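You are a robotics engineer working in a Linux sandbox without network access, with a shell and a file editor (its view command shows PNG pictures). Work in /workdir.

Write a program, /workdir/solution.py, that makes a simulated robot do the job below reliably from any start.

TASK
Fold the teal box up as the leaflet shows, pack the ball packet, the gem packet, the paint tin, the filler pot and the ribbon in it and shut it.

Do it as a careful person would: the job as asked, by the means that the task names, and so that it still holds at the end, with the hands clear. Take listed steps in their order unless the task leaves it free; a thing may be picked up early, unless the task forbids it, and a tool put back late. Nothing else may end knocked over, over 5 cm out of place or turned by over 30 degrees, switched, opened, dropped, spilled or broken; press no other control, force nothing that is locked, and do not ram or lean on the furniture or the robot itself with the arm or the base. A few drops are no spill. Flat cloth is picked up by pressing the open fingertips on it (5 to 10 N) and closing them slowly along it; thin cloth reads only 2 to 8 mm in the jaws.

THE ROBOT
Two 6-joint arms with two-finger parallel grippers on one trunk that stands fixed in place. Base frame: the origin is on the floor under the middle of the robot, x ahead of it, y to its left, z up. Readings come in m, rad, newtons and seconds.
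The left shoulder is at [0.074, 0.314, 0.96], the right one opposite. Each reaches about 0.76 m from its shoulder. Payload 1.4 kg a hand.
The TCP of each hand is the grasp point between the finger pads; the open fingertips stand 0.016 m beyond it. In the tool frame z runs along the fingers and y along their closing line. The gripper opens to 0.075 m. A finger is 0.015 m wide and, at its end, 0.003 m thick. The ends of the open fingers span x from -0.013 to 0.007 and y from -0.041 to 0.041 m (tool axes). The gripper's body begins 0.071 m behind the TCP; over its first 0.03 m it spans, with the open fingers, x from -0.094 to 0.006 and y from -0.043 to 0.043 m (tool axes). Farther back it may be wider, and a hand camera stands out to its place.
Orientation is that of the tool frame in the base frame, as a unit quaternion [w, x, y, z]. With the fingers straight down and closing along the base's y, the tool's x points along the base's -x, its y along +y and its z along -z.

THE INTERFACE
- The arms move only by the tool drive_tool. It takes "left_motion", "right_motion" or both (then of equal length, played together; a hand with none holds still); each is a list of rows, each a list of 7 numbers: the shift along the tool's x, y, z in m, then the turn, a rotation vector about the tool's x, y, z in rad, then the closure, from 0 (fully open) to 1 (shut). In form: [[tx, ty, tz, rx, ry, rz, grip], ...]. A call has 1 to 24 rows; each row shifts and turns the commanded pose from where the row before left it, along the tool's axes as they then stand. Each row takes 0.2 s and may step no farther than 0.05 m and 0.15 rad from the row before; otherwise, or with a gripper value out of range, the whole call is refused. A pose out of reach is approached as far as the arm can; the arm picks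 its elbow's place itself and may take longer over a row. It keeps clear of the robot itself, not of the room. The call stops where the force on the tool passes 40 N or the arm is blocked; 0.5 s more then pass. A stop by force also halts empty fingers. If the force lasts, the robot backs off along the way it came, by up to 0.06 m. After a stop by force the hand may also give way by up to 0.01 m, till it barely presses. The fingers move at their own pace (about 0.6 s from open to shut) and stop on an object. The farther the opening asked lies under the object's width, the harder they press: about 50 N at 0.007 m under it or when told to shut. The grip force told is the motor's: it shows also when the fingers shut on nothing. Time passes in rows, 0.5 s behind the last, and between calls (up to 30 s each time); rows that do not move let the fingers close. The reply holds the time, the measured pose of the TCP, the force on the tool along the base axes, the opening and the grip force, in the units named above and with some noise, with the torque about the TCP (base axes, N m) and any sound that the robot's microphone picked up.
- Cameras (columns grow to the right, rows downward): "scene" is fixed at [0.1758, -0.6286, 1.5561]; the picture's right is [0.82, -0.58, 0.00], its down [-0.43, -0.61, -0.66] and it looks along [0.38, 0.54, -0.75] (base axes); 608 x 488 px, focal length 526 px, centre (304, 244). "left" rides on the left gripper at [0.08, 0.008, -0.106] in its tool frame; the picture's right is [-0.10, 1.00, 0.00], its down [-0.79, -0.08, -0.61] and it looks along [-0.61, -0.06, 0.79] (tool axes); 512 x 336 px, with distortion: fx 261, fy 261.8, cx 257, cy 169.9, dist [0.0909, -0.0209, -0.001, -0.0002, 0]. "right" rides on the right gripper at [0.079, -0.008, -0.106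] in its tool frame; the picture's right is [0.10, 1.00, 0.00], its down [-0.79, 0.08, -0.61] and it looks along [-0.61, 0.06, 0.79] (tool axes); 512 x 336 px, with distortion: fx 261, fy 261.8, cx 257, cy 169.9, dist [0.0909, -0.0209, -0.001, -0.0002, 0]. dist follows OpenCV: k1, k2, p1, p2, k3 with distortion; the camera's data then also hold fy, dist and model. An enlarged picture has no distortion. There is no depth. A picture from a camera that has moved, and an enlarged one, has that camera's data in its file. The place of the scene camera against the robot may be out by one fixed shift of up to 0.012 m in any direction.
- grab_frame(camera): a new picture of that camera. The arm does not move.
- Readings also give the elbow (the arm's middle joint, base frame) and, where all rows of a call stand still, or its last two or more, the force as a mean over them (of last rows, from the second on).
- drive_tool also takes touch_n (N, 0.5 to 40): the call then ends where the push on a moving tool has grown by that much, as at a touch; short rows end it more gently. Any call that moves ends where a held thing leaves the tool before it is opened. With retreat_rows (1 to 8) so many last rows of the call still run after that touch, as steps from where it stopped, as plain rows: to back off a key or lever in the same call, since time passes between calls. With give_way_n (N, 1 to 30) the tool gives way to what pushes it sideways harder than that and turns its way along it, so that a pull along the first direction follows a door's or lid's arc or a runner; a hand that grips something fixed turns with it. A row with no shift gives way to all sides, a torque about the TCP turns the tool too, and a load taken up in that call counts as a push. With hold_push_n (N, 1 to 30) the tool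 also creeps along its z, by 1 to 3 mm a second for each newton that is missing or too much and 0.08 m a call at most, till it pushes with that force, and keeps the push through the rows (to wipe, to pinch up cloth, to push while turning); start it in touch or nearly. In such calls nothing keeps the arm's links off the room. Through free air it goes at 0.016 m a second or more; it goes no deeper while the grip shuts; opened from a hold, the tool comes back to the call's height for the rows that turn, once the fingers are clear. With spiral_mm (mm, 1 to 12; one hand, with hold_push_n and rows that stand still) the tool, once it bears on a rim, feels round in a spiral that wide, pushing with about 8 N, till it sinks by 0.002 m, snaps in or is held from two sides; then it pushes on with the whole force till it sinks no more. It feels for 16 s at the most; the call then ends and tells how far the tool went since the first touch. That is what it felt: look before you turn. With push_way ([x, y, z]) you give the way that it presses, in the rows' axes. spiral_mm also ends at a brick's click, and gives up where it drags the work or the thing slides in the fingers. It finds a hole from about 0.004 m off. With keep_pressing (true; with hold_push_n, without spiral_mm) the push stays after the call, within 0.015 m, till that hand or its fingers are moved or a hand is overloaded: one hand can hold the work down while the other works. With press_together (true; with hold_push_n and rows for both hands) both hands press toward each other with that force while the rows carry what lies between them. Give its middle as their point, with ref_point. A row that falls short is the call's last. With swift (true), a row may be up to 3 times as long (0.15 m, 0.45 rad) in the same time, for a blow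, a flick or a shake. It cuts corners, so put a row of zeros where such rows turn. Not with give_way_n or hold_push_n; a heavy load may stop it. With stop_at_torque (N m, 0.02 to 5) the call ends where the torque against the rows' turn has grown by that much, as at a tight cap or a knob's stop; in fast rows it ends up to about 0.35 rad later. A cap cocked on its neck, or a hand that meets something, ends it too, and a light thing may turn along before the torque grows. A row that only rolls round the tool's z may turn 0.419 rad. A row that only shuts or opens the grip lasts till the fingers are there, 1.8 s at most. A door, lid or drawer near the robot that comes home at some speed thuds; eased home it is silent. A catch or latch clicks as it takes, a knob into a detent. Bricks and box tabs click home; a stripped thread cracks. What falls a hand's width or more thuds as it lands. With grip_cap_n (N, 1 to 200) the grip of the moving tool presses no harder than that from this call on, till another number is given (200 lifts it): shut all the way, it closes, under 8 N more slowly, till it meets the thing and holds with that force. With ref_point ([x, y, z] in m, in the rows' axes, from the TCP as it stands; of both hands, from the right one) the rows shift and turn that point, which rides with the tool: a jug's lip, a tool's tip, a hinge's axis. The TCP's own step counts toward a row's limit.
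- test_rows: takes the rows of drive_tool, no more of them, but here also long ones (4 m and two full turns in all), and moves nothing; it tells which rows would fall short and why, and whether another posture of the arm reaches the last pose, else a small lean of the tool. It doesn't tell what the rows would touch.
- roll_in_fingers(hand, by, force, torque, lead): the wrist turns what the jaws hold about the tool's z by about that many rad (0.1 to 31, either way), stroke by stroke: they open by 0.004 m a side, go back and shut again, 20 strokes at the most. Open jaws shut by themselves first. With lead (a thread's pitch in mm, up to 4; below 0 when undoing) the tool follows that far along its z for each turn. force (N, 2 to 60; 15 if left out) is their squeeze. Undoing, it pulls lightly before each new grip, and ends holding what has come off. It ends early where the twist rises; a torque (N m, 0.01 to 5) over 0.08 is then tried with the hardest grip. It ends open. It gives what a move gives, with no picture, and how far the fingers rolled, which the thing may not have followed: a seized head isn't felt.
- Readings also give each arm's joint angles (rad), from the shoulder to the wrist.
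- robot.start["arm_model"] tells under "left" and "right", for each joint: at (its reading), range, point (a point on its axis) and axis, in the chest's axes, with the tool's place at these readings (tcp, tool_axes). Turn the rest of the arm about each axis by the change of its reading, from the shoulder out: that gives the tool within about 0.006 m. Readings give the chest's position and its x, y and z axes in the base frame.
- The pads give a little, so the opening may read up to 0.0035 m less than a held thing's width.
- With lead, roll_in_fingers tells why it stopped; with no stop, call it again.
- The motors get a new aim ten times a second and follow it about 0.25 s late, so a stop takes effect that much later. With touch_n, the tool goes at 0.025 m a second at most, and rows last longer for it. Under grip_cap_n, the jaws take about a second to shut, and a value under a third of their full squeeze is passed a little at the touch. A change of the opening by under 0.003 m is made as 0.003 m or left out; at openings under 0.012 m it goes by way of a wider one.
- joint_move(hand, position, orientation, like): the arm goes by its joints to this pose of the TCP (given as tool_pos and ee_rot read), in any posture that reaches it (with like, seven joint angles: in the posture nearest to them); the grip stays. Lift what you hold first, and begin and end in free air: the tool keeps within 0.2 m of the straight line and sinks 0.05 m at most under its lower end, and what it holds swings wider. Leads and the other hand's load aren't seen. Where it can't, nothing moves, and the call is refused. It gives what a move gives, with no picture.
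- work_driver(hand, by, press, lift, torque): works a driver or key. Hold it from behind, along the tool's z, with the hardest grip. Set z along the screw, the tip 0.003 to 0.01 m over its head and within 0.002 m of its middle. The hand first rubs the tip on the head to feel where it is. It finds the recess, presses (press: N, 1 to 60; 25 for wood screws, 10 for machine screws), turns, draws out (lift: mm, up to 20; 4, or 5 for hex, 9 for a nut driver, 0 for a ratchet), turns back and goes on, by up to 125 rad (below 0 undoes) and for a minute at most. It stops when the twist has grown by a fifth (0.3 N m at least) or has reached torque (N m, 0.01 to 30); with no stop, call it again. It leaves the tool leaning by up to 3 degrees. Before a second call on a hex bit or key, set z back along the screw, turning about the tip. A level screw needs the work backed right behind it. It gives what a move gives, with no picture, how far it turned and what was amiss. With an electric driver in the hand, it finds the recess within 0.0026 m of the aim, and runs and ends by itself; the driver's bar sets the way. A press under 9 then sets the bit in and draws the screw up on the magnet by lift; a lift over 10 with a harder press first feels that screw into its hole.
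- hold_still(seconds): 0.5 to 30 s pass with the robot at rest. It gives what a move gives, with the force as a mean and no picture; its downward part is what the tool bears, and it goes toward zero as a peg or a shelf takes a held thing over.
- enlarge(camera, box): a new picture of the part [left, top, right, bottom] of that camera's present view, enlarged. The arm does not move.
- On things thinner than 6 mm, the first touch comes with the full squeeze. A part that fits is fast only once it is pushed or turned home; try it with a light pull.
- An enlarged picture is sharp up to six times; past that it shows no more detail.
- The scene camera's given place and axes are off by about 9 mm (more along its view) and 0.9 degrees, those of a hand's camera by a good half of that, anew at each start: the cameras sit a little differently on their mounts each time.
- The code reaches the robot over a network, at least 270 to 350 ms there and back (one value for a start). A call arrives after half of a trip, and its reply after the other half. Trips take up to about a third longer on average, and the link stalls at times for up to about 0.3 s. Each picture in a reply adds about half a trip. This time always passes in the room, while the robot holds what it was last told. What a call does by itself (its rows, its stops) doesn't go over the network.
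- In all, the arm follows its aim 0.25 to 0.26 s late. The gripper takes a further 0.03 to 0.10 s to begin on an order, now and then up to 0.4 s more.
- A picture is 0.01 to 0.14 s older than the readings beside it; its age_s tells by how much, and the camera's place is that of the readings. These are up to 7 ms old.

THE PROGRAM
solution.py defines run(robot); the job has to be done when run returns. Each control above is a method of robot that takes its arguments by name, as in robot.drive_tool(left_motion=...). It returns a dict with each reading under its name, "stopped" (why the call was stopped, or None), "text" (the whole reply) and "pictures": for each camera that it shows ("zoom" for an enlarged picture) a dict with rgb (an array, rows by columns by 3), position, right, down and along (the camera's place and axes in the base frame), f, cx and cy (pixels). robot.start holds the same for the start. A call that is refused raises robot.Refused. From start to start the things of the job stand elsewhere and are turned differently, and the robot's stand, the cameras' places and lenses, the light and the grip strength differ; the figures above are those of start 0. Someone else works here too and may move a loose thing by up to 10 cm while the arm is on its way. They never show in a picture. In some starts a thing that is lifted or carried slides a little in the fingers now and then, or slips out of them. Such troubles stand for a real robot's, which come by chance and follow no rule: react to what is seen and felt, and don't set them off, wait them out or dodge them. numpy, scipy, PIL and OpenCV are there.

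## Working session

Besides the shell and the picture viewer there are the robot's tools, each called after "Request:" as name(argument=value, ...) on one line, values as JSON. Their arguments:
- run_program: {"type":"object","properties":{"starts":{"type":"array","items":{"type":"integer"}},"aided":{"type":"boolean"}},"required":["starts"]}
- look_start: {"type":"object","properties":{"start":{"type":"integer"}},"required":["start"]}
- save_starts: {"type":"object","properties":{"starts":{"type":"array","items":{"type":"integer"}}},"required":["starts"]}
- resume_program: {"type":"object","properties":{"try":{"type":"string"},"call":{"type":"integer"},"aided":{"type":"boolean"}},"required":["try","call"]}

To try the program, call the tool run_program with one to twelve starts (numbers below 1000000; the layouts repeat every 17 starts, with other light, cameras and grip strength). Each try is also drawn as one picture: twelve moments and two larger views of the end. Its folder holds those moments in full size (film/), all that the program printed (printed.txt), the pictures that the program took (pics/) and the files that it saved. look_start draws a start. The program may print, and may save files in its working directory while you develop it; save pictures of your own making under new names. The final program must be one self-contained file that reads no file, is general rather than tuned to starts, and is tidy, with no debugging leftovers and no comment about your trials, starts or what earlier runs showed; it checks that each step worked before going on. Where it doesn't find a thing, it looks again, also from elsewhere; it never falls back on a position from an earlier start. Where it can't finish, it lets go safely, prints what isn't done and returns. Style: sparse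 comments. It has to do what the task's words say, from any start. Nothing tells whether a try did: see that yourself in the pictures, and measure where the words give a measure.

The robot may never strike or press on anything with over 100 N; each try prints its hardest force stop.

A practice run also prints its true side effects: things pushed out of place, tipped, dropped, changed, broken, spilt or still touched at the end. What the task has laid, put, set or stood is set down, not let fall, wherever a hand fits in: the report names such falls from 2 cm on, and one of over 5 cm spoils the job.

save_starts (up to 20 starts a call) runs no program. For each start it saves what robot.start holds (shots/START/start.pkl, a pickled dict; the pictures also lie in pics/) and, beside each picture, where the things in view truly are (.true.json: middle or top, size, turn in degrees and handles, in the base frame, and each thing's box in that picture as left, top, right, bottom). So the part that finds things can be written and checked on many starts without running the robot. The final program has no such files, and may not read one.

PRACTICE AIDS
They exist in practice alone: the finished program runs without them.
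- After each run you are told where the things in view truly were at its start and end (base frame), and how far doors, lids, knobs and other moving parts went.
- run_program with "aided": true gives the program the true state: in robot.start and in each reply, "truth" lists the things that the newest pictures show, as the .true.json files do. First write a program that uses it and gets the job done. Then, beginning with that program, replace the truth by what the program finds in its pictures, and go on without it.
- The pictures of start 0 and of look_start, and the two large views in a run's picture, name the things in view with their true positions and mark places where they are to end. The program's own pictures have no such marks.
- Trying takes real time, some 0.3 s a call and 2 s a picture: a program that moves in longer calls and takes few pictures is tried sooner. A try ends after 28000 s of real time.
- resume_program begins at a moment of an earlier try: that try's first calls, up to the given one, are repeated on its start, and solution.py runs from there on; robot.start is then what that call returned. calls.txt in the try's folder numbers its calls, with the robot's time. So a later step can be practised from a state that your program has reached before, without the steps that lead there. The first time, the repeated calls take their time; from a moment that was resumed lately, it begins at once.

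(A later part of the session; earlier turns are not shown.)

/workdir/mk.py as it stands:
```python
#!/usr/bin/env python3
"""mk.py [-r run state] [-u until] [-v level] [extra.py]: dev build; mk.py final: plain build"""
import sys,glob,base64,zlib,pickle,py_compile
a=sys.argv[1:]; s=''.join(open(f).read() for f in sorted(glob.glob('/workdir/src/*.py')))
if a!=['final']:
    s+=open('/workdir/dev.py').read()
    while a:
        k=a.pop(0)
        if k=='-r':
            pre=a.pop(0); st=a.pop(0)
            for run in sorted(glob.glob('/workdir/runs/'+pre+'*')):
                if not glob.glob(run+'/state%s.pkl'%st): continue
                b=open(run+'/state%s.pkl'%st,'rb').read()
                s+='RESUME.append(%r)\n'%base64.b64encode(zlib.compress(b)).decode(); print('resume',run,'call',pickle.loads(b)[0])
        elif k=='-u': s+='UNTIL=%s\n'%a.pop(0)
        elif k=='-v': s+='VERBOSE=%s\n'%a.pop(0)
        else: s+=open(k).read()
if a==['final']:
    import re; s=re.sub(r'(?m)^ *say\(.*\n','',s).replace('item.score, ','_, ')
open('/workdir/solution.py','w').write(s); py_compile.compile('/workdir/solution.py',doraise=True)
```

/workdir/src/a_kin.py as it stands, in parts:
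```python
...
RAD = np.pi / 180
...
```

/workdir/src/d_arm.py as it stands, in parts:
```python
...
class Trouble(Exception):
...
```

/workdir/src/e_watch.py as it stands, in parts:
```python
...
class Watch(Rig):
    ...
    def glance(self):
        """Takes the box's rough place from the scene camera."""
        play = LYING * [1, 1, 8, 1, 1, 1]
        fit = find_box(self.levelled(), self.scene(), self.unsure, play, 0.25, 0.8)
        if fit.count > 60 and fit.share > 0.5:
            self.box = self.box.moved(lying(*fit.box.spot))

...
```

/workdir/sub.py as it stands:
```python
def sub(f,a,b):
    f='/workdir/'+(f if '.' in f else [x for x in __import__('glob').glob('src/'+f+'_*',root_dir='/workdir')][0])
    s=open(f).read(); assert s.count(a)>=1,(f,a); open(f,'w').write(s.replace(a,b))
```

```bash
cd /workdir && cp -r src old/src_pre096 && python3 - <<'E'
from sub import sub
sub('e','''            self.glance()
        raise Trouble("the box can't be made out")''','''            self.unsure = {name: (min(low, -4), high) for name, (low, high) in self.unsure.items()}
            self.glance()
        raise Trouble("the box can't be made out")''')
sub('f','''        self.box, self.cam, self.goal = box, cam, goal * RAD
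''','''        self.box, self.crease, self.cam, self.goal = box, crease, cam, goal * RAD
''')
sub('f','''            print(f"A pinch is broken off: {trouble}")
''','''            print(f"A pinch is broken off: {trouble}")
            self.unsure[p.crease] = -4, 110
''')
E
grep -n "pinch(" src/*.py; cat runs/095_start162/out.txt | grep -n -i -E "pinch|Trouble|STEP|wing" | head -60; cat o.py | head -40; cat dev.py
```

```text
src/f_fold.py:137:    def pinch(self, p):
src/f_fold.py:170:            self.pinch(plan())
7:A pinch is broken off: the card isn't in the fingers
50:== 8 the wings and the flap #404 t=851
52:A pinch is broken off: the card isn't in the fingers
54:A pinch is broken off: the card isn't in the fingers
60:A pinch is broken off: the card isn't in the fingers
87:Trouble with the wings and the flap: the box can't be made out
107:Trouble with the wings and the flap: the box can't be made out
127:Trouble with the wings and the flap: the box can't be made out
147:Trouble with the wings and the flap: the box can't be made out
167:Trouble with the wings and the flap: the box can't be made out
import sys,glob,re
"""o.py RUN [from step] : compact log"""
for run in sorted(glob.glob('/workdir/runs/'+sys.argv[1]+'*')):
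    k=int(sys.argv[2]) if len(sys.argv)>2 else 0; on=k==0; left=0; print('####',run[14:])
    for l in open(run+'/out.txt'):
        l=l.rstrip(); m=re.match(r'== (\d+)',l)
        if m: on=int(m[1])>=k
        if not on or l.startswith(' cal'): continue
        if 'left the tool' in l: left+=1; continue
        l=re.sub(r' \(the readings are.*|; the commanded.*|approached as far as the arm can','',l).replace('stopped in ','').replace('the force on the tool passed its limit','FORCE')
        l=re.sub(r'T\(\S+ \S+ \S+\) (?=e)','',l).replace(' look ',' ')
        print(l[:170]+(' ~%d'%left if left else '')); left=0


# ---- dev harness
import pickle, io, contextlib, traceback, base64, zlib, time, sys
np.set_printoptions(suppress=True, linewidth=200, precision=1)
TN={'right side':'near','left side':'far','right front ear':'near front ear','left front ear':'far front ear','right back ear':'near back ear','left back ear':'far back ear','front wall':'front','wall top':'top','inner wall':'inner','back wall':'back','lid':'lid','lid flap':'flap','right lid wing':'near wing','left lid wing':'far wing'}
def short(n): return ''.join(w[0] for w in n.split()) if ' ' in n else n
def dump(o):
    if isinstance(o,(Hand,Chain,Box,Ground,Rig)) or type(o).__name__ in('Item',): return ('OBJ',type(o).__name__,{k:dump(v) for k,v in o.__dict__.items() if k not in('robot','left','right')})
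    if isinstance(o,list): return [dump(x) for x in o]
    if isinstance(o,dict): return {k:dump(v) for k,v in o.items()}
    return o
def load(o):
    if isinstance(o,tuple) and len(o)==3 and isinstance(o[0],str) and o[0]=='OBJ':
        c=globals()[o[1]]; x=c.__new__(c); x.__dict__.update({k:load(v) for k,v in o[2].items()}); return x
    if isinstance(o,list): return [load(x) for x in o]
    if isinstance(o,dict): return {k:load(v) for k,v in o.items()}
    return o
class Spy:
    def __init__(s,robot,n=0): s.r=robot; s.start=robot.start; s.Refused=robot.Refused; s.n=n; s.T={}; s.now={}; s.calls=[]; s.pic=None; s.t=0; s.upd(robot.start)
    def upd(s,r):
        if 'truth' in r: s.now={t['name']:t for t in r['truth']}; s.T.update(s.now)
        s.t=r.get('t',s.t)
    def folds(s): return {TN[k[9:]]:t['now'] for k,t in s.now.items() if k[9:] in TN}
    def __getattr__(s,name):
        def call(**kw):
            assert s.t<LIMIT,'time limit'; s.n+=1; r=getattr(s.r,name)(**kw); s.upd(r)
            if r.get('pictures'): s.pic=r['pictures']
            odd=[l for l in r.get('text','').split('\n') if l.startswith(('stopped','heard')) or 'out of reach' in l]
            if odd: print('  ! #%d'%s.n,' | '.join(odd).replace('; the commanded pose is now the measured one','')[:220])
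            s.calls.append((s.n,name,kw,{k:v for k,v in r.items() if k not in('pictures','text')}))
            return r
        return call
def state(spy,box=None):
    b=spy.T.get('teal box'); out=''
    if b:
        out='T(%.3f %.3f %.0f%s)'%(*b['centre'][:2],b['yaw']%360-180,' tilt%d'%b['tilt'] if b['tilt'] else '')
        if box: out+=' e(%.0f %.0f %.1f z%.1f)'%((box.spot[0]-b['centre'][0])*1e3,(box.spot[1]-b['centre'][1])*1e3,box.spot[2]/RAD-(b['yaw']%360-180),(box.pose[2,3]-TABLE-CARD/2)*1e3)
    F=spy.folds()
    for n in CREASES:
        t=F.get(n); m=box.fold[n] if box else None
        if box is None:
            if t is not None and abs(t)>3: out+=' %s %.0f'%(short(n),t)
        elif (t is not None and abs(t-m)>3) or n in state.watch: out+=' %s %.0f/%s'%(short(n),m,'%.0f'%t if t is not None else '?')
    return out
state.watch=()
LOOKS=[]; _find=find_box
def find_box(box,view,unsure=None,*a,**kw):
    t0=time.process_time(); fit=_find(box,view,unsure,*a,**kw); spy=JOB.robot; state.watch=tuple(unsure or ())
    cam=list(spy.pic)[0]; ok=fit.good and all(fit.shows(c) for c in unsure or ())
    if VERBOSE>1 or not ok or unsure: print(' look #%d %s n%d %.2f%s'%(spy.n,cam[0],fit.count,fit.share,'' if ok else ' BAD' if not fit.good else ' UNSHOWN'),state(spy,fit.box))
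    pic=dict(spy.pic[cam]); pic['rgb']=cv2.imencode('.png',np.asarray(pic['rgb'],'u1'))[1]
    LOOKS.append(dict(n=spy.n,cam=cam,pic=pic,pose=view.pose,box=(box.pose,box.fold),unsure=unsure,a=a,kw=kw,fit=(fit.box.pose,fit.box.fold,fit.count,fit.share,ok),truth=dict(spy.now),T=dict(spy.T)))
    return fit
def say(*a):
    print('  #%d'%JOB.robot.n,*[round(x,4) if isinstance(x,float) else x for x in a],re.sub(r' (front 90|near 89|far 89|nfe 90|ffe 90|near 90|far 90)','',state(JOB.robot)))
_cal=Hand.calibrate
def cal(self,s,spot,lee):
    r=_cal(self,s,spot,lee)
    if len(s)>4: print(' cal',self.name,len(s),'miss',r[1]*1e3,'dq',self.errors[:6]/RAD,'base',self.errors[6:9]*1e3,'cam',self.errors[9:12]*1e3)
    return r
Hand.calibrate=cal
def traced(cls,*names):
    for n in names:
        def f(self,*a,_f=getattr(cls,n),_n=n,**k):
            r=_f(self,*a,**k); say(_n); return r
        setattr(cls,n,f)
traced(Builder,'lock_tabs'); traced(Closer,'prop')
def rel(spy,name):
    b=spy.T.get('teal box'); t=spy.now.get(name)
    if not b or not t: return ''
    p=rot(-Z*(b['yaw']-180)*RAD)@(np.array(t['centre'])-b['centre'])
    return 'true in box (%.0f %.0f %.0f) yaw %.0f tilt %d'%(*p*1e3,(t['yaw']-b['yaw']+90)%180-90,t['tilt'])
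_spot=Packer.spot_item; ITEMLOOKS=[]
def spot_item(self,item,view,near,span):
    ok=_spot(self,item,view,near,span); spy=self.robot; t=spy.now.get(item.name)
    if not ok: print('  #%d no %s (span %.2f)'%(spy.n,item.name,span)) if span<.1 or item.pose is not None else 0
    elif item.name in self.seats: print('  #%d %s %.2f seat'%(spy.n,item.name,item.score),(self.seats[item.name][:2,3]*1e3).round(),rel(spy,item.name))
    elif span<.1 or t and np.linalg.norm(item.pose[:2,3]-t['centre'][:2])>.03: print('  #%d %s %.2f z%.0f'%(spy.n,item.name,item.score,item.pose[2,3]*1e3-740),((item.pose[:2,3]-t['centre'][:2])*1e3).round() if t else item.pose[:2,3]*1e3)
    return ok
Packer.spot_item=spot_item
_tr=Packer.transfer
def transfer(self,item):
    _tr(self,item); print('  planned',item.name,(apply(inv(self.box.pose),item.pose[:3,3])[:2]*1e3).round())
Packer.transfer=transfer
LIMIT=3000
VERBOSE=1; RESUME=[]; UNTIL=99; HOOK=None
def run(robot):
    global JOB
    with open('out.txt','w') as o, contextlib.redirect_stdout(o):
        try:
            if RESUME:
                C=[pickle.loads(zlib.decompress(base64.b64decode(r))) for r in RESUME]; C=[(n,k,load(d)) for n,k,d in C]
                n,k,JOB=min(C,key=lambda c:sum(np.linalg.norm(h.read[:3,3]-robot.start[h.name+'_tool_pos']) for h in c[2].hands)); JOB.robot=Spy(robot,n); JOB.left,JOB.right=JOB.hands; JOB.__dict__.setdefault('rivals',[]); JOB.__dict__.setdefault('home',None)
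            else: k=0; JOB=Job(Spy(robot))
            spy=JOB.robot; steps=JOB.steps()
            if HOOK: HOOK(JOB)
            for i in range(k,min(UNTIL,len(steps))):
                print('==',i,steps[i][0],'#%d t=%.0f'%(spy.n,spy.t)); ok=JOB.attempt(*steps[i])
                if i==0: print('edge',JOB.ground.edge,np.round(JOB.flat_spot(),3).tolist(),np.round(JOB.tray_spot(),3).tolist())
                if not ok: print('GAVE UP'); break
                pickle.dump((spy.n,i+1,dump(JOB)),open('state%d.pkl'%(i+1),'wb'))
            else:
                if UNTIL>len(steps): JOB.withdraw()
            print('== end #%d t=%.0f'%(spy.n,spy.t),state(spy))
        except Exception: traceback.print_exc(file=o)
        pickle.dump(LOOKS,open('looks.pkl','wb')); pickle.dump(JOB.robot.calls,open('calls.pkl','wb'))
```

```bash
cd /workdir && sed -n 45,75p runs/095_start162/out.txt | cut -c1-220; grep -c "pinch is broken" runs/091*/printed.txt; grep -h -B2 -A1 "pinch is broken" runs/092*/out.txt runs/095*/out.txt | cut -c1-150 | head -120
```

```text
  #383 pressed 8 [-0.2 81.4 55.9] T(0.392 -0.026 0) top 90 inner 89 nbe 87 fbe 88
  #385 released T(0.392 -0.026 0) top 90 inner 89 nbe 87 fbe 88
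== 7 the back wall #385 t=813
 look #401 r n37 0.90 BAD T(0.390 -0.035 0) e(-1 -1 -0.9 z0.0) back 6/29
 look #404 r n163 0.90 T(0.390 -0.035 0) e(-5 -5 -1.1 z-0.5) back 28/29
== 8 the wings and the flap #404 t=851
 look #446 r n154 0.89 T(0.392 -0.025 0) e(-4 -3 -0.7 z-1.0) front 93/90 back -2/0 nw 17/19
A pinch is broken off: the card isn't in the fingers
 look #465 r n76 0.87 T(0.394 -0.024 1) e(-3 -4 -0.8 z0.9) nw 22/20
A pinch is broken off: the card isn't in the fingers
 look #483 r n58 0.72 BAD T(0.396 -0.025 2) e(-2 7 -1.2 z0.2) nw 38/37
 look #485 r n92 0.69 UNSHOWN T(0.396 -0.025 2) e(-4 -4 -0.9 z-0.3) front 93/90 nw 15/37
 look #487 r n126 0.58 BAD T(0.396 -0.024 1) e(-3 -2 -0.4 z-0.1) front 94/90 nw 44/37
 look #489 r n189 0.61 T(0.396 -0.024 1) e(-3 -3 -0.1 z0.8) back -1/8 nw 48/37
 look #491 r n47 0.54 BAD T(0.396 -0.024 1) e(-2 1 -0.4 z0.5) nw 48/37
A pinch is broken off: the card isn't in the fingers
 look #511 r n62 0.69 UNSHOWN T(0.395 -0.024 1) e(-4 -3 0.1 z-0.6) nw 28/14
 look #513 r n107 0.81 UNSHOWN T(0.395 -0.024 1) e(-3 -6 -0.2 z-1.0) nw 31/14
 look #515 r n160 0.72 UNSHOWN T(0.395 -0.024 1) e(-3 -5 -0.9 z-0.0) nw 32/14
 look #517 r n234 0.78 UNSHOWN T(0.395 -0.024 1) e(-3 -4 -0.8 z0.7) nw 32/14
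 look #519 r n182 0.81 UNSHOWN T(0.395 -0.024 1) e(-3 -3 -0.7 z0.2) nw 33/14
 look #521 r n229 0.78 UNSHOWN T(0.395 -0.024 1) e(-2 -5 -0.8 z-0.1) nw 33/14
 look #524 r n175 0.78 UNSHOWN T(0.395 -0.024 1) e(-4 -6 -1.0 z-1.2) nw 34/14
 look #526 r n103 0.74 UNSHOWN T(0.395 -0.024 1) e(-6 -5 0.5 z-1.2) nw 28/14
 look #528 r n107 0.92 UNSHOWN T(0.395 -0.024 1) e(-5 -3 0.4 z-1.7) nw 27/14
 look #530 r n162 0.85 UNSHOWN T(0.395 -0.024 1) e(-5 -4 -1.1 z-1.2) nw 32/14 far 92/89
 look #532 r n299 0.79 UNSHOWN T(0.395 -0.024 1) e(-4 -3 -0.9 z-0.3) nw 33/14
 look #534 r n186 0.83 UNSHOWN T(0.395 -0.024 1) e(-3 -3 -0.9 z0.2) nw 33/14
 look #535 s n230 0.87 UNSHOWN T(0.395 -0.024 1) e(-4 -2 -0.8 z-1.9) nw 28/14
 look #537 r n186 0.81 UNSHOWN T(0.395 -0.024 1) e(-1 -4 -1.2 z0.2) nw 33/14
 look #539 r n249 0.82 UNSHOWN T(0.395 -0.024 1) e(-2 -4 -1.3 z0.8) nw 31/14
runs/091_start136/printed.txt:1
runs/091_start137/printed.txt:0
runs/091_start138/printed.txt:1
runs/091_start139/printed.txt:1
runs/091_start140/printed.txt:1
runs/091_start141/printed.txt:4
runs/091_start142/printed.txt:1
runs/091_start143/printed.txt:1
runs/091_start144/printed.txt:1
runs/091_start145/printed.txt:2
runs/091_start146/printed.txt:1
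runs/091_start147/printed.txt:1
 look #75 r n79 0.93 T(0.467 -0.138 -24) e(-10 4 -0.3 z0.1) near 71/71
 look #107 r n79 1.00 T(0.410 -0.172 0) e(-10 1 -0.6 z1.6) far 17/18
A pinch is broken off: the card isn't in the fingers
 look #124 r n82 1.00 T(0.379 -0.174 1) e(-11 -1 -1.0 z1.9) far 38/37
--
== 8 the wings and the flap #402 t=867
 look #431 r n162 0.93 T(0.365 -0.106 0) e(4 -3 0.4 z-0.3) back -2/? nw 16/20
A pinch is broken off: the card isn't in the fingers
 look #451 r n70 0.61 T(0.367 -0.106 1) e(5 12 0.4 z0.2) nw 35/36
--
 look #647 r n154 0.89 T(0.363 -0.103 -1) e(3 -6 0.6 z0.5) back 0/? fw 91/92
 look #669 r n125 0.92 T(0.364 -0.104 -1) e(2 -5 0.5 z-0.6) flap 19/19
A pinch is broken off: the card isn't in the fingers
 look #686 r n89 0.70 T(0.364 -0.104 0) e(3 1 -0.4 z-0.1) flap 36/39
--
 look #637 r n115 0.94 T(0.402 -0.030 -3) e(-13 -1 0.2 z-0.2) fw 91/92
 look #657 r n144 0.93 T(0.403 -0.031 -3) e(-16 0 0.2 z-1.4) flap 19/18
A pinch is broken off: the card isn't in the fingers
 look #674 r n124 0.81 T(0.403 -0.031 -3) e(-15 5 0.3 z-0.2) flap 35/36
--
 look #109 r n120 1.00 T(0.401 -0.174 -1) e(-7 5 -0.1 z1.1) far 4/6
 look #125 r n87 1.00 T(0.398 -0.173 0) e(-7 3 -0.8 z1.0) far 18/19
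A pinch is broken off: the card isn't in the fingers
 look #143 r n80 0.95 T(0.362 -0.177 1) e(-7 1 -0.6 z1.2) far 37/37
--
 look #552 r n114 0.89 T(0.396 -0.042 -2) e(-9 0 -0.1 z0.9) fw 6/5
 look #568 r n117 0.89 T(0.395 -0.041 -2) e(-8 0 -0.4 z0.7) fw 19/18
A pinch is broken off: the card isn't in the fingers
 look #586 r n90 0.72 T(0.392 -0.040 -4) e(-8 11 -0.1 z0.6) fw 41/38
--
== 8 the wings and the flap #429 t=948
 look #473 r n121 0.98 T(0.375 -0.154 0) e(14 -2 -0.2 z-1.1) back -1/? nw 18/20
A pinch is broken off: the card isn't in the fingers
 look #493 r n63 0.61 UNSHOWN T(0.377 -0.154 1) e(17 -1 -0.9 z-0.5) nw 35/37
--
 look #72 r n82 0.91 T(0.464 -0.195 -19) e(-11 2 -0.5 z0.2) near 72/72
 look #106 r n84 0.89 T(0.415 -0.187 0) e(-13 2 -0.3 z2.2) far 18/19
A pinch is broken off: the card isn't in the fingers
 look #124 r n70 0.76 T(0.377 -0.190 2) e(-13 1 -1.0 z0.7) far 35/35
--
== 1 the side walls #34 t=72
 look #53 r n89 0.98 T(0.423 -0.391 -19) e(11 6 0.1 z0.4) far 15/16
A pinch is broken off: the card isn't in the fingers
 look #71 r n76 0.96 T(0.388 -0.386 -17) e(9 4 -0.4 z0.9) far 34/34
--
== 8 the wings and the flap #403 t=845
 look #446 r n116 0.94 T(0.362 -0.176 -1) e(8 4 0.5 z-0.8) back -2/? nw 19/20
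A pinch is broken off: the card isn't in the fingers
 look #466 r n63 0.64 T(0.365 -0.176 1) e(10 17 -0.6 z-0.1) nw 35/37 far 92/89
--
 look #566 r n142 0.89 T(0.366 -0.177 1) e(7 2 0.3 z0.1) fw 92/92
 look #585 r n120 0.94 T(0.366 -0.178 1) e(7 3 -0.4 z0.1) flap 18/18
A pinch is broken off: the card isn't in the fingers
 look #603 r n97 0.78 T(0.366 -0.178 1) e(8 9 -0.5 z0.6) top 88/91 flap 35/36
--
 look #100 r n91 0.99 T(0.340 -0.184 -1) e(18 -9 -1.0 z-0.4) far 17/17
  ! #111 stopped in row 2 (right hand): the force on the tool passed its limit at 40 N (the readings are from after the stop)
A pinch is broken off: stopped in row 2 (right hand): the force on the tool passed its limit at 40 N (the readings are from after the stop); the comma
 look #117 r n82 1.00 T(0.301 -0.189 1) e(18 -9 -0.7 z0.3) far 30/30
--
== 8 the wings and the flap #447 t=958
 look #478 r n132 0.95 T(0.371 -0.044 0) e(19 -11 0.0 z-0.6) back -1/? nw 18/20
A pinch is broken off: the card isn't in the fingers
 look #497 r n62 0.60 BAD T(0.374 -0.043 2) e(20 -9 -0.4 z-0.4) nw 34/37
--
 look #545 r n85 0.94 T(0.372 -0.044 1) e(20 -11 -1.0 z-0.1) nw 94/94
 look #562 r n119 0.99 T(0.372 -0.043 0) e(20 -12 -0.4 z0.6) fw 19/19
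A pinch is broken off: the card isn't in the fingers
 look #580 r n90 0.75 T(0.370 -0.043 -1) e(20 -0 -0.6 z0.4) fw 40/38
--
 look #616 r n111 0.93 T(0.367 -0.044 -1) e(20 -13 -1.0 z-0.0) fw 91/92
 look #636 r n139 0.91 T(0.368 -0.045 -1) e(19 -11 -0.8 z-0.8) flap 19/19
A pinch is broken off: the card isn't in the fingers
 look #654 r n115 0.82 T(0.368 -0.045 -1) e(20 -5 -0.7 z0.0) flap 34/36
--
 look #119 r n88 0.89 T(0.421 -0.168 0) e(-25 0 -0.0 z1.1) near 18/17 fbe 0/-10
  ! #130 stopped in row 2 (right hand): the force on the tool passed its limit at 40 N (the readings are from after the stop)
A pinch is broken off: stopped in row 2 (right hand): the force on the tool passed its limit at 40 N (the readings are from after the stop); the comma
 look #136 r n64 1.00 T(0.461 -0.169 -3) e(-24 3 -0.1 z0.9) near 38/40
--
 look #72 r n133 0.99 T(0.395 -0.177 -6) e(-1 -10 -1.2 z-0.3) far 5/6
 look #91 r n94 0.98 T(0.393 -0.176 -6) e(-1 -11 -1.1 z-0.1) far 23/23
A pinch is broken off: the card isn't in the fingers
 look #109 r n86 0.97 T(0.364 -0.176 -4) e(-0 -12 -1.2 z0.3) far 40/40
 look #130 r n142 0.98 T(0.364 -0.178 -4) e(-1 -11 -1.2 z0.9) far 84/84
 look #160 r n96 0.99 T(0.399 -0.158 1) e(0 -10 -0.6 z0.7) near 20/20
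A pinch is broken off: the card isn't in the fingers
 look #176 r n77 0.99 T(0.432 -0.159 0) e(0 -12 -1.2 z0.7) near 37/35
--
 look #546 r n125 0.95 T(0.397 -0.054 -2) e(-11 -9 -0.7 z1.5) fw 6/6
 look #562 r n123 0.98 T(0.395 -0.053 -3) e(-9 -10 -0.2 z1.5) fw 21/20
A pinch is broken off: the card isn't in the fingers
 look #580 r n98 0.80 T(0.395 -0.053 -3) e(-10 -0 -0.4 z0.5) fw 41/39
--
 look #615 r n171 0.90 T(0.395 -0.054 -3) e(-10 -10 -0.2 z0.3) fw 93/93
 look #635 r n126 0.95 T(0.395 -0.056 -2) e(-11 -7 -0.8 z-0.8) flap 20/18
A pinch is broken off: the card isn't in the fingers
 look #653 r n98 0.76 T(0.396 -0.055 -2) e(-9 -3 -0.9 z0.1) flap 37/38
--
== 1 the side walls #36 t=81
 look #55 r n99 0.97 T(0.479 -0.189 -11) e(-5 -2 -1.0 z-0.4) near 18/18
A pinch is broken off: the card isn't in the fingers
 look #73 r n81 0.99 T(0.504 -0.198 -11) e(-5 -3 -0.4 z-0.2) near 37/36
--
== 8 the wings and the flap #404 t=851
 look #446 r n154 0.89 T(0.392 -0.025 0) e(-4 -3 -0.7 z-1.0) front 93/90 back -2/0 nw 17/19
A pinch is broken off: the card isn't in the fingers
 look #465 r n76 0.87 T(0.394 -0.024 1) e(-3 -4 -0.8 z0.9) nw 22/20
A pinch is broken off: the card isn't in the fingers
 look #483 r n58 0.72 BAD T(0.396 -0.025 2) e(-2 7 -1.2 z0.2) nw 38/37
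--
 look #489 r n189 0.61 T(0.396 -0.024 1) e(-3 -3 -0.1 z0.8) back -1/8 nw 48/37
 look #491 r n47 0.54 BAD T(0.396 -0.024 1) e(-2 1 -0.4 z0.5) nw 48/37
A pinch is broken off: the card isn't in the fingers
 look #511 r n62 0.69 UNSHOWN T(0.395 -0.024 1) e(-4 -3 0.1 z-0.6) nw 28/14
```

```bash
cd /workdir && ./mk.py sab.py
```

```text
(no output)
```

Request:
run_program(starts=[155,156,157,162,148,150], aided=true)

```text
start 155: the program ran to its end; ended at 2060 s after 964 calls; force stops 1, the hardest at 40 N; side effects: none; picture: runs/096_start155/film.png
truly, at the start (base frame, m): teal box middle [0.464, -0.191, 0.741], turned 162.0 degrees; ball packet middle [0.401, 0.278, 0.758], turned 47.0 degrees; teal box inside top [0.464, -0.193, 0.743], turned 162.0 degrees; gem packet middle [0.487, 0.253, 0.757], turned 47.0 degrees; paint tin middle [0.493, 0.138, 0.758], turned 47.0 degrees; filler pot middle [0.548, 0.196, 0.758], turned 47.0 degrees; ribbon middle [0.432, 0.195, 0.757], turned 47.0 degrees; teal box right side middle [0.361, -0.157, 0.741], turned to -0.0 degrees (shut 90.0, open 0.0); teal box right front ear middle [0.397, -0.05, 0.741], turned to -0.0 degrees (shut 90.0, open 0.0); supplies board middle [0.451, 0.232, 0.758], turned 47.0 degrees; teal box right back ear middle [0.326, -0.264, 0.741], turned to 0.0 degrees (shut 90.0, open 0.0); teal box front wall middle [0.499, -0.083, 0.741], turned to -0.0 degrees (shut 90.0, open 0.0); teal box wall top middle [0.509, -0.055, 0.741], turned to -0.0 degrees (shut 90.0, open 0.0); teal box inner wall middle [0.518, -0.027, 0.741], turned to -0.0 degrees (shut 90.0, open 0.0); teal box back wall middle [0.429, -0.299, 0.741], turned to -0.0 degrees (shut 90.0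, open 0.0); teal box left side middle [0.567, -0.225, 0.741], turned to -0.0 degrees (shut 90.0, open 0.0)
truly, at the end (base frame, m): teal box middle [0.406, -0.128, 0.741], turned 178.0 degrees; ball packet middle [0.443, -0.1, 0.753], turned -2.0 degrees; teal box inside top [0.406, -0.13, 0.743], turned 178.0 degrees; gem packet middle [0.363, -0.129, 0.752], turned -3.0 degrees; paint tin middle [0.38, -0.079, 0.753], turned -30.0 degrees; filler pot middle [0.382, -0.181, 0.753], turned -31.0 degrees; ribbon middle [0.432, -0.151, 0.752], turned -60.0 degrees; teal box right back ear middle [0.352, -0.21, 0.768], turned to 89.5 degrees (shut 90.0, open 0.0); teal box back wall middle [0.404, -0.216, 0.768], turned to 87.7 degrees (shut 90.0, open 0.0); supplies board middle [0.451, 0.232, 0.758], turned 47.0 degrees; teal box left back ear middle [0.456, -0.213, 0.768], turned to 89.5 degrees (shut 90.0, open 0.0); teal box lid middle [0.406, -0.135, 0.792], turned to 94.3 degrees (shut 90.0, open 0.0); teal box right lid wing middle [0.33, -0.13, 0.771], turned to 90.6 degrees (shut 90.0, open 0.0); teal box right side middle [0.325, -0.126, 0.768], turned to 89.6 degrees (shut 90.0, open 0.0); teal box left lid wing middle [0.484, -0.135, 0.771], turned to 88.8 degrees (shut 90.0, open 0.0); teal box left side middle [0.488, -0.131, 0.768], turned to 89.6 degrees (shut 90.0, open 0.0)
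truly, parts that move: teal box right side turns from 90 (shut) to 0 (open) degrees: -0 at the start, -0 to 122 on the way, 89.6 at the end; teal box right front ear turns from 90 (shut) to 0 (open) degrees: -0 at the start, -0.9 to 130.4 on the way, 89.6 at the end; teal box right back ear turns from 90 (shut) to 0 (open) degrees: 0 at the start, -1.2 to 148.5 on the way, 89.5 at the end; teal box front wall turns from 90 (shut) to 0 (open) degrees: -0 at the start, -5.6 to 90.5 on the way, 89.5 at the end; teal box wall top turns from 90 (shut) to 0 (open) degrees: -0 at the start, -0.1 to 96.9 on the way, 89.6 at the end; teal box inner wall turns from 90 (shut) to 0 (open) degrees: -0 at the start, -0 to 106.4 on the way, 89.7 at the end; teal box back wall turns from 90 (shut) to 0 (open) degrees: -0 at the start, -1.7 to 88.9 on the way, 87.7 at the end; teal box left side turns from 90 (shut) to 0 (open) degrees: -0 at the start, -0 to 142.3 on the way, 89.6 at the end

start 156: the program ran to its end; ended at 1942 s after 924 calls; force stops 0; side effects: none; picture: runs/096_start156/film.png
truly, at the start (base frame, m): teal box middle [0.424, -0.391, 0.741], turned 161.0 degrees; ball packet middle [0.439, 0.04, 0.758], turned 152.0 degrees; teal box inside top [0.424, -0.393, 0.743], turned 161.0 degrees; gem packet middle [0.441, 0.13, 0.757], turned 152.0 degrees; paint tin middle [0.551, 0.165, 0.758], turned 152.0 degrees; filler pot middle [0.48, 0.203, 0.758], turned 152.0 degrees; ribbon middle [0.512, 0.092, 0.757], turned 152.0 degrees; teal box right front ear middle [0.359, -0.25, 0.741], turned to -0.0 degrees (shut 90.0, open 0.0); teal box right side middle [0.322, -0.356, 0.741], turned to -0.0 degrees (shut 90.0, open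 0.0); teal box inner wall middle [0.48, -0.228, 0.741], turned to -0.0 degrees (shut 90.0, open 0.0); teal box wall top middle [0.471, -0.256, 0.741], turned to -0.0 degrees (shut 90.0, open 0.0); teal box front wall middle [0.461, -0.284, 0.741], turned to -0.0 degrees (shut 90.0, open 0.0); supplies board middle [0.471, 0.1, 0.758], turned 152.0 degrees; teal box right back ear middle [0.285, -0.462, 0.741], turned to 0.0 degrees (shut 90.0, open 0.0); teal box left front ear middle [0.563, -0.32, 0.741], turned to -0.0 degrees (shut 90.0, open 0.0); teal box back wall middle [0.387, -0.498, 0.741], turned to -0.0 degrees (shut 90.0, open 0.0)
truly, at the end (base frame, m): teal box middle [0.377, -0.238, 0.741], turned -176.0 degrees; ball packet middle [0.409, -0.207, 0.753], turned -180.0 degrees; teal box inside top [0.378, -0.24, 0.743], turned -176.0 degrees; gem packet middle [0.33, -0.243, 0.752], turned -162.0 degrees; paint tin middle [0.344, -0.189, 0.753], turned 81.0 degrees; filler pot middle [0.356, -0.284, 0.753], turned 81.0 degrees; ribbon middle [0.412, -0.258, 0.752], turned 110.0 degrees; teal box right back ear middle [0.33, -0.324, 0.768], turned to 89.5 degrees (shut 90.0, open 0.0); teal box back wall middle [0.383, -0.325, 0.768], turned to 87.7 degrees (shut 90.0, open 0.0); teal box left back ear middle [0.435, -0.318, 0.768], turned to 89.5 degrees (shut 90.0, open 0.0); teal box right lid wing middle [0.301, -0.247, 0.77], turned to 91.6 degrees (shut 90.0, open 0.0); teal box lid middle [0.378, -0.245, 0.791], turned to 94.6 degrees (shut 90.0, open 0.0); teal box right side middle [0.296, -0.243, 0.768], turned to 89.7 degrees (shut 90.0, open 0.0); teal box left lid wing middle [0.455, -0.238, 0.77], turned to 89.8 degrees (shut 90.0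, open 0.0); teal box left side middle [0.459, -0.233, 0.768], turned to 89.7 degrees (shut 90.0, open 0.0); teal box wall top middle [0.372, -0.155, 0.795], turned to 87.1 degrees (shut 90.0, open 0.0)
truly, parts that move: teal box right front ear turns from 90 (shut) to 0 (open) degrees: -0 at the start, -1.9 to 130.2 on the way, 89.6 at the end; teal box right side turns from 90 (shut) to 0 (open) degrees: -0 at the start, -0 to 127.1 on the way, 89.7 at the end; teal box inner wall turns from 90 (shut) to 0 (open) degrees: -0 at the start, -0 to 110.3 on the way, 92.2 at the end; teal box wall top turns from 90 (shut) to 0 (open) degrees: -0 at the start, -0.2 to 89.1 on the way, 87.1 at the end; teal box front wall turns from 90 (shut) to 0 (open) degrees: -0 at the start, -4.8 to 91 on the way, 89.5 at the end; teal box right back ear turns from 90 (shut) to 0 (open) degrees: 0 at the start, -0.1 to 149 on the way, 89.5 at the end; teal box left front ear turns from 90 (shut) to 0 (open) degrees: -0 at the start, -22.9 to 132 on the way, 89.6 at the end; teal box back wall turns from 90 (shut) to 0 (open) degrees: -0 at the start, -0.3 to 87.7 on the way, 87.7 at the end

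start 157: the program ran to its end; ended at 1909 s after 904 calls; force stops 0; side effects: none; picture: runs/096_start157/film.png
truly, at the start (base frame, m): teal box middle [0.4, -0.189, 0.741], turned 152.0 degrees; ball packet middle [0.481, 0.148, 0.758], turned 132.0 degrees; teal box inside top [0.4, -0.19, 0.743], turned 152.0 degrees; gem packet middle [0.514, 0.231, 0.757], turned 132.0 degrees; paint tin middle [0.63, 0.226, 0.758], turned 132.0 degrees; filler pot middle [0.576, 0.286, 0.758], turned 132.0 degrees; ribbon middle [0.567, 0.171, 0.757], turned 132.0 degrees; teal box right front ear middle [0.357, -0.039, 0.741], turned to -0.0 degrees (shut 90.0, open 0.0); teal box right side middle [0.304, -0.139, 0.741], turned to -0.0 degrees (shut 90.0, open 0.0); teal box front wall middle [0.453, -0.088, 0.741], turned to -0.0 degrees (shut 90.0, open 0.0); teal box right back ear middle [0.253, -0.239, 0.741], turned to 0.0 degrees (shut 90.0, open 0.0); teal box wall top middle [0.467, -0.062, 0.741], turned to -0.0 degrees (shut 90.0, open 0.0); teal box inner wall middle [0.48, -0.036, 0.741], turned to -0.0 degrees (shut 90.0, open 0.0); teal box back wall middle [0.348, -0.289, 0.741], turned to -0.0 degrees (shut 90.0, open 0.0); teal box left front ear middle [0.548, -0.139, 0.741], turned to -0.0 degrees (shut 90.0, open 0.0); teal box left side middle [0.496, -0.239, 0.741], turned to -0.0 degrees (shut 90.0, open 0.0)
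truly, at the end (base frame, m): teal box middle [0.387, -0.111, 0.741], turned -178.0 degrees; ball packet middle [0.422, -0.081, 0.753], turned -178.0 degrees; teal box inside top [0.387, -0.113, 0.743], turned -178.0 degrees; gem packet middle [0.345, -0.115, 0.752], turned -179.0 degrees; paint tin middle [0.354, -0.066, 0.753], turned 43.0 degrees; filler pot middle [0.364, -0.163, 0.753], turned 44.0 degrees; ribbon middle [0.412, -0.138, 0.752], turned 28.0 degrees; teal box right back ear middle [0.338, -0.196, 0.768], turned to 89.5 degrees (shut 90.0, open 0.0); teal box back wall middle [0.391, -0.198, 0.768], turned to 87.7 degrees (shut 90.0, open 0.0); teal box left back ear middle [0.443, -0.192, 0.768], turned to 89.5 degrees (shut 90.0, open 0.0); teal box right lid wing middle [0.311, -0.119, 0.771], turned to 92.2 degrees (shut 90.0, open 0.0); teal box lid middle [0.388, -0.118, 0.791], turned to 94.5 degrees (shut 90.0, open 0.0); teal box right side middle [0.306, -0.114, 0.768], turned to 89.7 degrees (shut 90.0, open 0.0); supplies board middle [0.532, 0.193, 0.758], turned 132.0 degrees
truly, parts that move: teal box right front ear turns from 90 (shut) to 0 (open) degrees: -0 at the start, -1.1 to 130.7 on the way, 89.6 at the end; teal box right side turns from 90 (shut) to 0 (open) degrees: -0 at the start, -0 to 128.9 on the way, 89.7 at the end; teal box front wall turns from 90 (shut) to 0 (open) degrees: -0 at the start, -3.5 to 90.5 on the way, 89.5 at the end; teal box right back ear turns from 90 (shut) to 0 (open) degrees: 0 at the start, -0.5 to 148.8 on the way, 89.5 at the end; teal box wall top turns from 90 (shut) to 0 (open) degrees: -0 at the start, -0.1 to 97.3 on the way, 90.1 at the end; teal box inner wall turns from 90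 (shut) to 0 (open) degrees: -0 at the start, -0 to 106.4 on the way, 89.1 at the end; teal box back wall turns from 90 (shut) to 0 (open) degrees: -0 at the start, -1 to 89.1 on the way, 87.7 at the end; teal box left front ear turns from 90 (shut) to 0 (open) degrees: -0 at the start, -23.1 to 131.6 on the way, 89.6 at the end

start 162: the program ran to its end; ended at 2072 s after 993 calls; force stops 1, the hardest at 40 N; side effects: none; picture: runs/096_start162/film.png
truly, at the start (base frame, m): teal box middle [0.48, -0.189, 0.741], turned 168.0 degrees; ball packet middle [0.686, 0.229, 0.758], turned -77.0 degrees; teal box inside top [0.48, -0.191, 0.743], turned 168.0 degrees; gem packet middle [0.617, 0.171, 0.757], turned -77.0 degrees; paint tin middle [0.518, 0.23, 0.758], turned -77.0 degrees; filler pot middle [0.537, 0.152, 0.758], turned -77.0 degrees; ribbon middle [0.599, 0.249, 0.757], turned -77.0 degrees; teal box right side middle [0.374, -0.167, 0.741], turned to -0.0 degrees (shut 90.0, open 0.0); teal box right front ear middle [0.397, -0.057, 0.741], turned to -0.0 degrees (shut 90.0, open 0.0); teal box right back ear middle [0.351, -0.278, 0.741], turned to 0.0 degrees (shut 90.0, open 0.0); teal box front wall middle [0.503, -0.078, 0.741], turned to -0.0 degrees (shut 90.0, open 0.0); teal box wall top middle [0.509, -0.049, 0.741], turned to -0.0 degrees (shut 90.0, open 0.0); teal box inner wall middle [0.515, -0.02, 0.741], turned to -0.0 degrees (shut 90.0, open 0.0); teal box back wall middle [0.457, -0.3, 0.741], turned to -0.0 degrees (shut 90.0, open 0.0); teal box right lid wing middle [0.339, -0.39, 0.741], turned to 0.0 degrees (shut 90.0, open 0.0); teal box left side middle [0.586, -0.211, 0.741], turned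 to -0.0 degrees (shut 90.0, open 0.0)
truly, at the end (base frame, m): teal box middle [0.4, -0.043, 0.741], turned 180.0 degrees; ball packet middle [0.424, -0.029, 0.753], turned 165.0 degrees; teal box inside top [0.4, -0.045, 0.743], turned 180.0 degrees; gem packet middle [0.361, -0.046, 0.752], turned -3.0 degrees; paint tin middle [0.37, -0.002, 0.753], turned -123.0 degrees; filler pot middle [0.378, -0.097, 0.753], turned -152.0 degrees; ribbon middle [0.426, -0.08, 0.752], turned 160.0 degrees; teal box right back ear middle [0.347, -0.126, 0.768], turned to 89.5 degrees (shut 90.0, open 0.0); teal box back wall middle [0.399, -0.131, 0.768], turned to 87.7 degrees (shut 90.0, open 0.0); teal box left back ear middle [0.451, -0.127, 0.768], turned to 89.5 degrees (shut 90.0, open 0.0)
truly, parts that move: teal box right side turns from 90 (shut) to 0 (open) degrees: -0 at the start, -0 to 115.8 on the way, 89.6 at the end; teal box right front ear turns from 90 (shut) to 0 (open) degrees: -0 at the start, -2.9 to 129.2 on the way, 89.6 at the end; teal box right back ear turns from 90 (shut) to 0 (open) degrees: 0 at the start, -1 to 147.7 on the way, 89.5 at the end; teal box front wall turns from 90 (shut) to 0 (open) degrees: -0 at the start, -5.2 to 90.5 on the way, 89.5 at the end; teal box wall top turns from 90 (shut) to 0 (open) degrees: -0 at the start, -0.1 to 96.9 on the way, 89.2 at the end; teal box inner wall turns from 90 (shut) to 0 (open) degrees: -0 at the start, -0 to 103.7 on the way, 90 at the end; teal box back wall turns from 90 (shut) to 0 (open) degrees: -0 at the start, -1.5 to 87.7 on the way, 87.7 at the end; teal box right lid wing turns from 90 (shut) to 0 (open) degrees: 0 at the start, 0 to 156.4 on the way, 91 at the end

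start 148: the program ran to its end; ended at 1984 s after 924 calls; force stops 0; side effects: none; picture: runs/096_start148/film.png
truly, at the start (base frame, m): teal box middle [0.503, -0.131, 0.741], turned 169.0 degrees; ball packet middle [0.491, 0.269, 0.758], turned 65.0 degrees; teal box inside top [0.503, -0.133, 0.743], turned 169.0 degrees; gem packet middle [0.58, 0.272, 0.757], turned 65.0 degrees; paint tin middle [0.623, 0.165, 0.758], turned 65.0 degrees; filler pot middle [0.656, 0.237, 0.758], turned 65.0 degrees; ribbon middle [0.547, 0.199, 0.757], turned 65.0 degrees; teal box right side middle [0.397, -0.111, 0.741], turned to -0.0 degrees (shut 90.0, open 0.0); teal box right front ear middle [0.417, -0.001, 0.741], turned to -0.0 degrees (shut 90.0, open 0.0); teal box right back ear middle [0.376, -0.222, 0.741], turned to 0.0 degrees (shut 90.0, open 0.0); teal box front wall middle [0.524, -0.02, 0.741], turned to -0.0 degrees (shut 90.0, open 0.0); teal box wall top middle [0.529, 0.01, 0.741], turned to -0.0 degrees (shut 90.0, open 0.0); teal box inner wall middle [0.535, 0.039, 0.741], turned to -0.0 degrees (shut 90.0, open 0.0); teal box back wall middle [0.482, -0.243, 0.741], turned to -0.0 degrees (shut 90.0, open 0.0); teal box right lid wing middle [0.366, -0.334, 0.741], turned to 0.0 degrees (shut 90.0, open 0.0); teal box left side middle [0.609, -0.151, 0.741], turned to -0.0 degrees (shut 90.0, open 0.0)
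truly, at the end (base frame, m): teal box middle [0.43, -0.095, 0.741], turned 179.0 degrees; ball packet middle [0.467, -0.066, 0.753], turned -2.0 degrees; teal box inside top [0.43, -0.096, 0.743], turned 179.0 degrees; gem packet middle [0.386, -0.097, 0.752], turned -1.0 degrees; paint tin middle [0.401, -0.05, 0.753], turned -11.0 degrees; filler pot middle [0.406, -0.15, 0.753], turned -25.0 degrees; ribbon middle [0.452, -0.116, 0.752], turned -41.0 degrees; teal box right back ear middle [0.376, -0.177, 0.768], turned to 89.5 degrees (shut 90.0, open 0.0); teal box back wall middle [0.428, -0.182, 0.768], turned to 87.7 degrees (shut 90.0, open 0.0); supplies board middle [0.553, 0.241, 0.758], turned 65.0 degrees; teal box left back ear middle [0.481, -0.179, 0.768], turned to 89.5 degrees (shut 90.0, open 0.0); teal box right lid wing middle [0.354, -0.097, 0.771], turned to 91.3 degrees (shut 90.0, open 0.0); teal box lid middle [0.43, -0.102, 0.792], turned to 94.0 degrees (shut 90.0, open 0.0); teal box right side middle [0.349, -0.093, 0.768], turned to 90.5 degrees (shut 90.0, open 0.0)
truly, parts that move: teal box right side turns from 90 (shut) to 0 (open) degrees: -0 at the start, -0 to 139.3 on the way, 90.5 at the end; teal box right front ear turns from 90 (shut) to 0 (open) degrees: -0 at the start, -9.7 to 131.1 on the way, 89.6 at the end; teal box right back ear turns from 90 (shut) to 0 (open) degrees: 0 at the start, -9.7 to 148.6 on the way, 89.5 at the end; teal box front wall turns from 90 (shut) to 0 (open) degrees: -0 at the start, -2.7 to 90.5 on the way, 89.5 at the end; teal box wall top turns from 90 (shut) to 0 (open) degrees: -0 at the start, -0.1 to 97.3 on the way, 88.8 at the end; teal box inner wall turns from 90 (shut) to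 0 (open) degrees: -0 at the start, -0.9 to 110.1 on the way, 90.4 at the end; teal box back wall turns from 90 (shut) to 0 (open) degrees: -0 at the start, -0.7 to 88.8 on the way, 87.7 at the end; teal box right lid wing turns from 90 (shut) to 0 (open) degrees: 0 at the start, 0 to 156.6 on the way, 91.3 at the end

start 150: the program ran to its end; ended at 1925 s after 899 calls; force stops 1, the hardest at 40 N; side effects: none; picture: runs/096_start150/film.png
truly, at the start (base frame, m): teal box middle [0.4, -0.221, 0.741], turned 176.0 degrees; ball packet middle [0.499, 0.128, 0.758], turned -136.0 degrees; teal box inside top [0.4, -0.223, 0.743], turned 176.0 degrees; gem packet middle [0.415, 0.158, 0.757], turned -136.0 degrees; paint tin middle [0.415, 0.273, 0.758], turned -136.0 degrees; filler pot middle [0.358, 0.218, 0.758], turned -136.0 degrees; ribbon middle [0.473, 0.213, 0.757], turned -136.0 degrees; teal box right front ear middle [0.299, -0.102, 0.741], turned to -0.0 degrees (shut 90.0, open 0.0); teal box wall top middle [0.409, -0.078, 0.741], turned to -0.0 degrees (shut 90.0, open 0.0); teal box inner wall middle [0.411, -0.049, 0.741], turned to -0.0 degrees (shut 90.0, open 0.0); teal box front wall middle [0.407, -0.108, 0.741], turned to -0.0 degrees (shut 90.0, open 0.0); teal box right side middle [0.292, -0.214, 0.741], turned to -0.0 degrees (shut 90.0, open 0.0); supplies board middle [0.452, 0.177, 0.758], turned -136.0 degrees; teal box left front ear middle [0.515, -0.115, 0.741], turned to -0.0 degrees (shut 90.0, open 0.0); teal box right back ear middle [0.285, -0.327, 0.741], turned to 0.0 degrees (shut 90.0, open 0.0); teal box left side middle [0.508, -0.228, 0.741], turned to -0.0 degrees (shut 90.0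, open 0.0)
truly, at the end (base frame, m): teal box middle [0.361, -0.116, 0.741], turned -180.0 degrees; ball packet middle [0.395, -0.088, 0.753], turned -180.0 degrees; teal box inside top [0.361, -0.118, 0.743], turned -180.0 degrees; gem packet middle [0.315, -0.12, 0.752], turned 180.0 degrees; paint tin middle [0.332, -0.065, 0.753], turned 135.0 degrees; filler pot middle [0.339, -0.166, 0.753], turned 150.0 degrees; ribbon middle [0.393, -0.133, 0.752], turned 164.0 degrees; teal box right back ear middle [0.309, -0.2, 0.768], turned to 89.5 degrees (shut 90.0, open 0.0); teal box back wall middle [0.361, -0.204, 0.768], turned to 87.7 degrees (shut 90.0, open 0.0); teal box left back ear middle [0.413, -0.2, 0.768], turned to 89.5 degrees (shut 90.0, open 0.0); teal box lid middle [0.361, -0.123, 0.791], turned to 94.3 degrees (shut 90.0, open 0.0); supplies board middle [0.452, 0.177, 0.758], turned -136.0 degrees; teal box right lid wing middle [0.284, -0.121, 0.771], turned to 91.8 degrees (shut 90.0, open 0.0); teal box right side middle [0.279, -0.117, 0.768], turned to 90.3 degrees (shut 90.0, open 0.0); teal box left lid wing middle [0.438, -0.12, 0.771], turned to 88.9 degrees (shut 90.0, open 0.0)
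truly, parts that move: teal box right front ear turns from 90 (shut) to 0 (open) degrees: -0 at the start, -1.6 to 130.7 on the way, 89.6 at the end; teal box wall top turns from 90 (shut) to 0 (open) degrees: -0 at the start, -0.1 to 96.9 on the way, 89.2 at the end; teal box inner wall turns from 90 (shut) to 0 (open) degrees: -0 at the start, -0 to 110.9 on the way, 90.1 at the end; teal box front wall turns from 90 (shut) to 0 (open) degrees: -0 at the start, -3.2 to 90.5 on the way, 89.5 at the end; teal box right side turns from 90 (shut) to 0 (open) degrees: -0 at the start, -0 to 130.7 on the way, 90.3 at the end; teal box left front ear turns from 90 (shut) to 0 (open) degrees: -0 at the start, -22.8 to 131.5 on the way, 89.6 at the end; teal box right back ear turns from 90 (shut) to 0 (open) degrees: 0 at the start, 0 to 149.1 on the way, 89.5 at the end; teal box left side turns from 90 (shut) to 0 (open) degrees: -0 at the start, -0 to 146.1 on the way, 89.6 at the end
```

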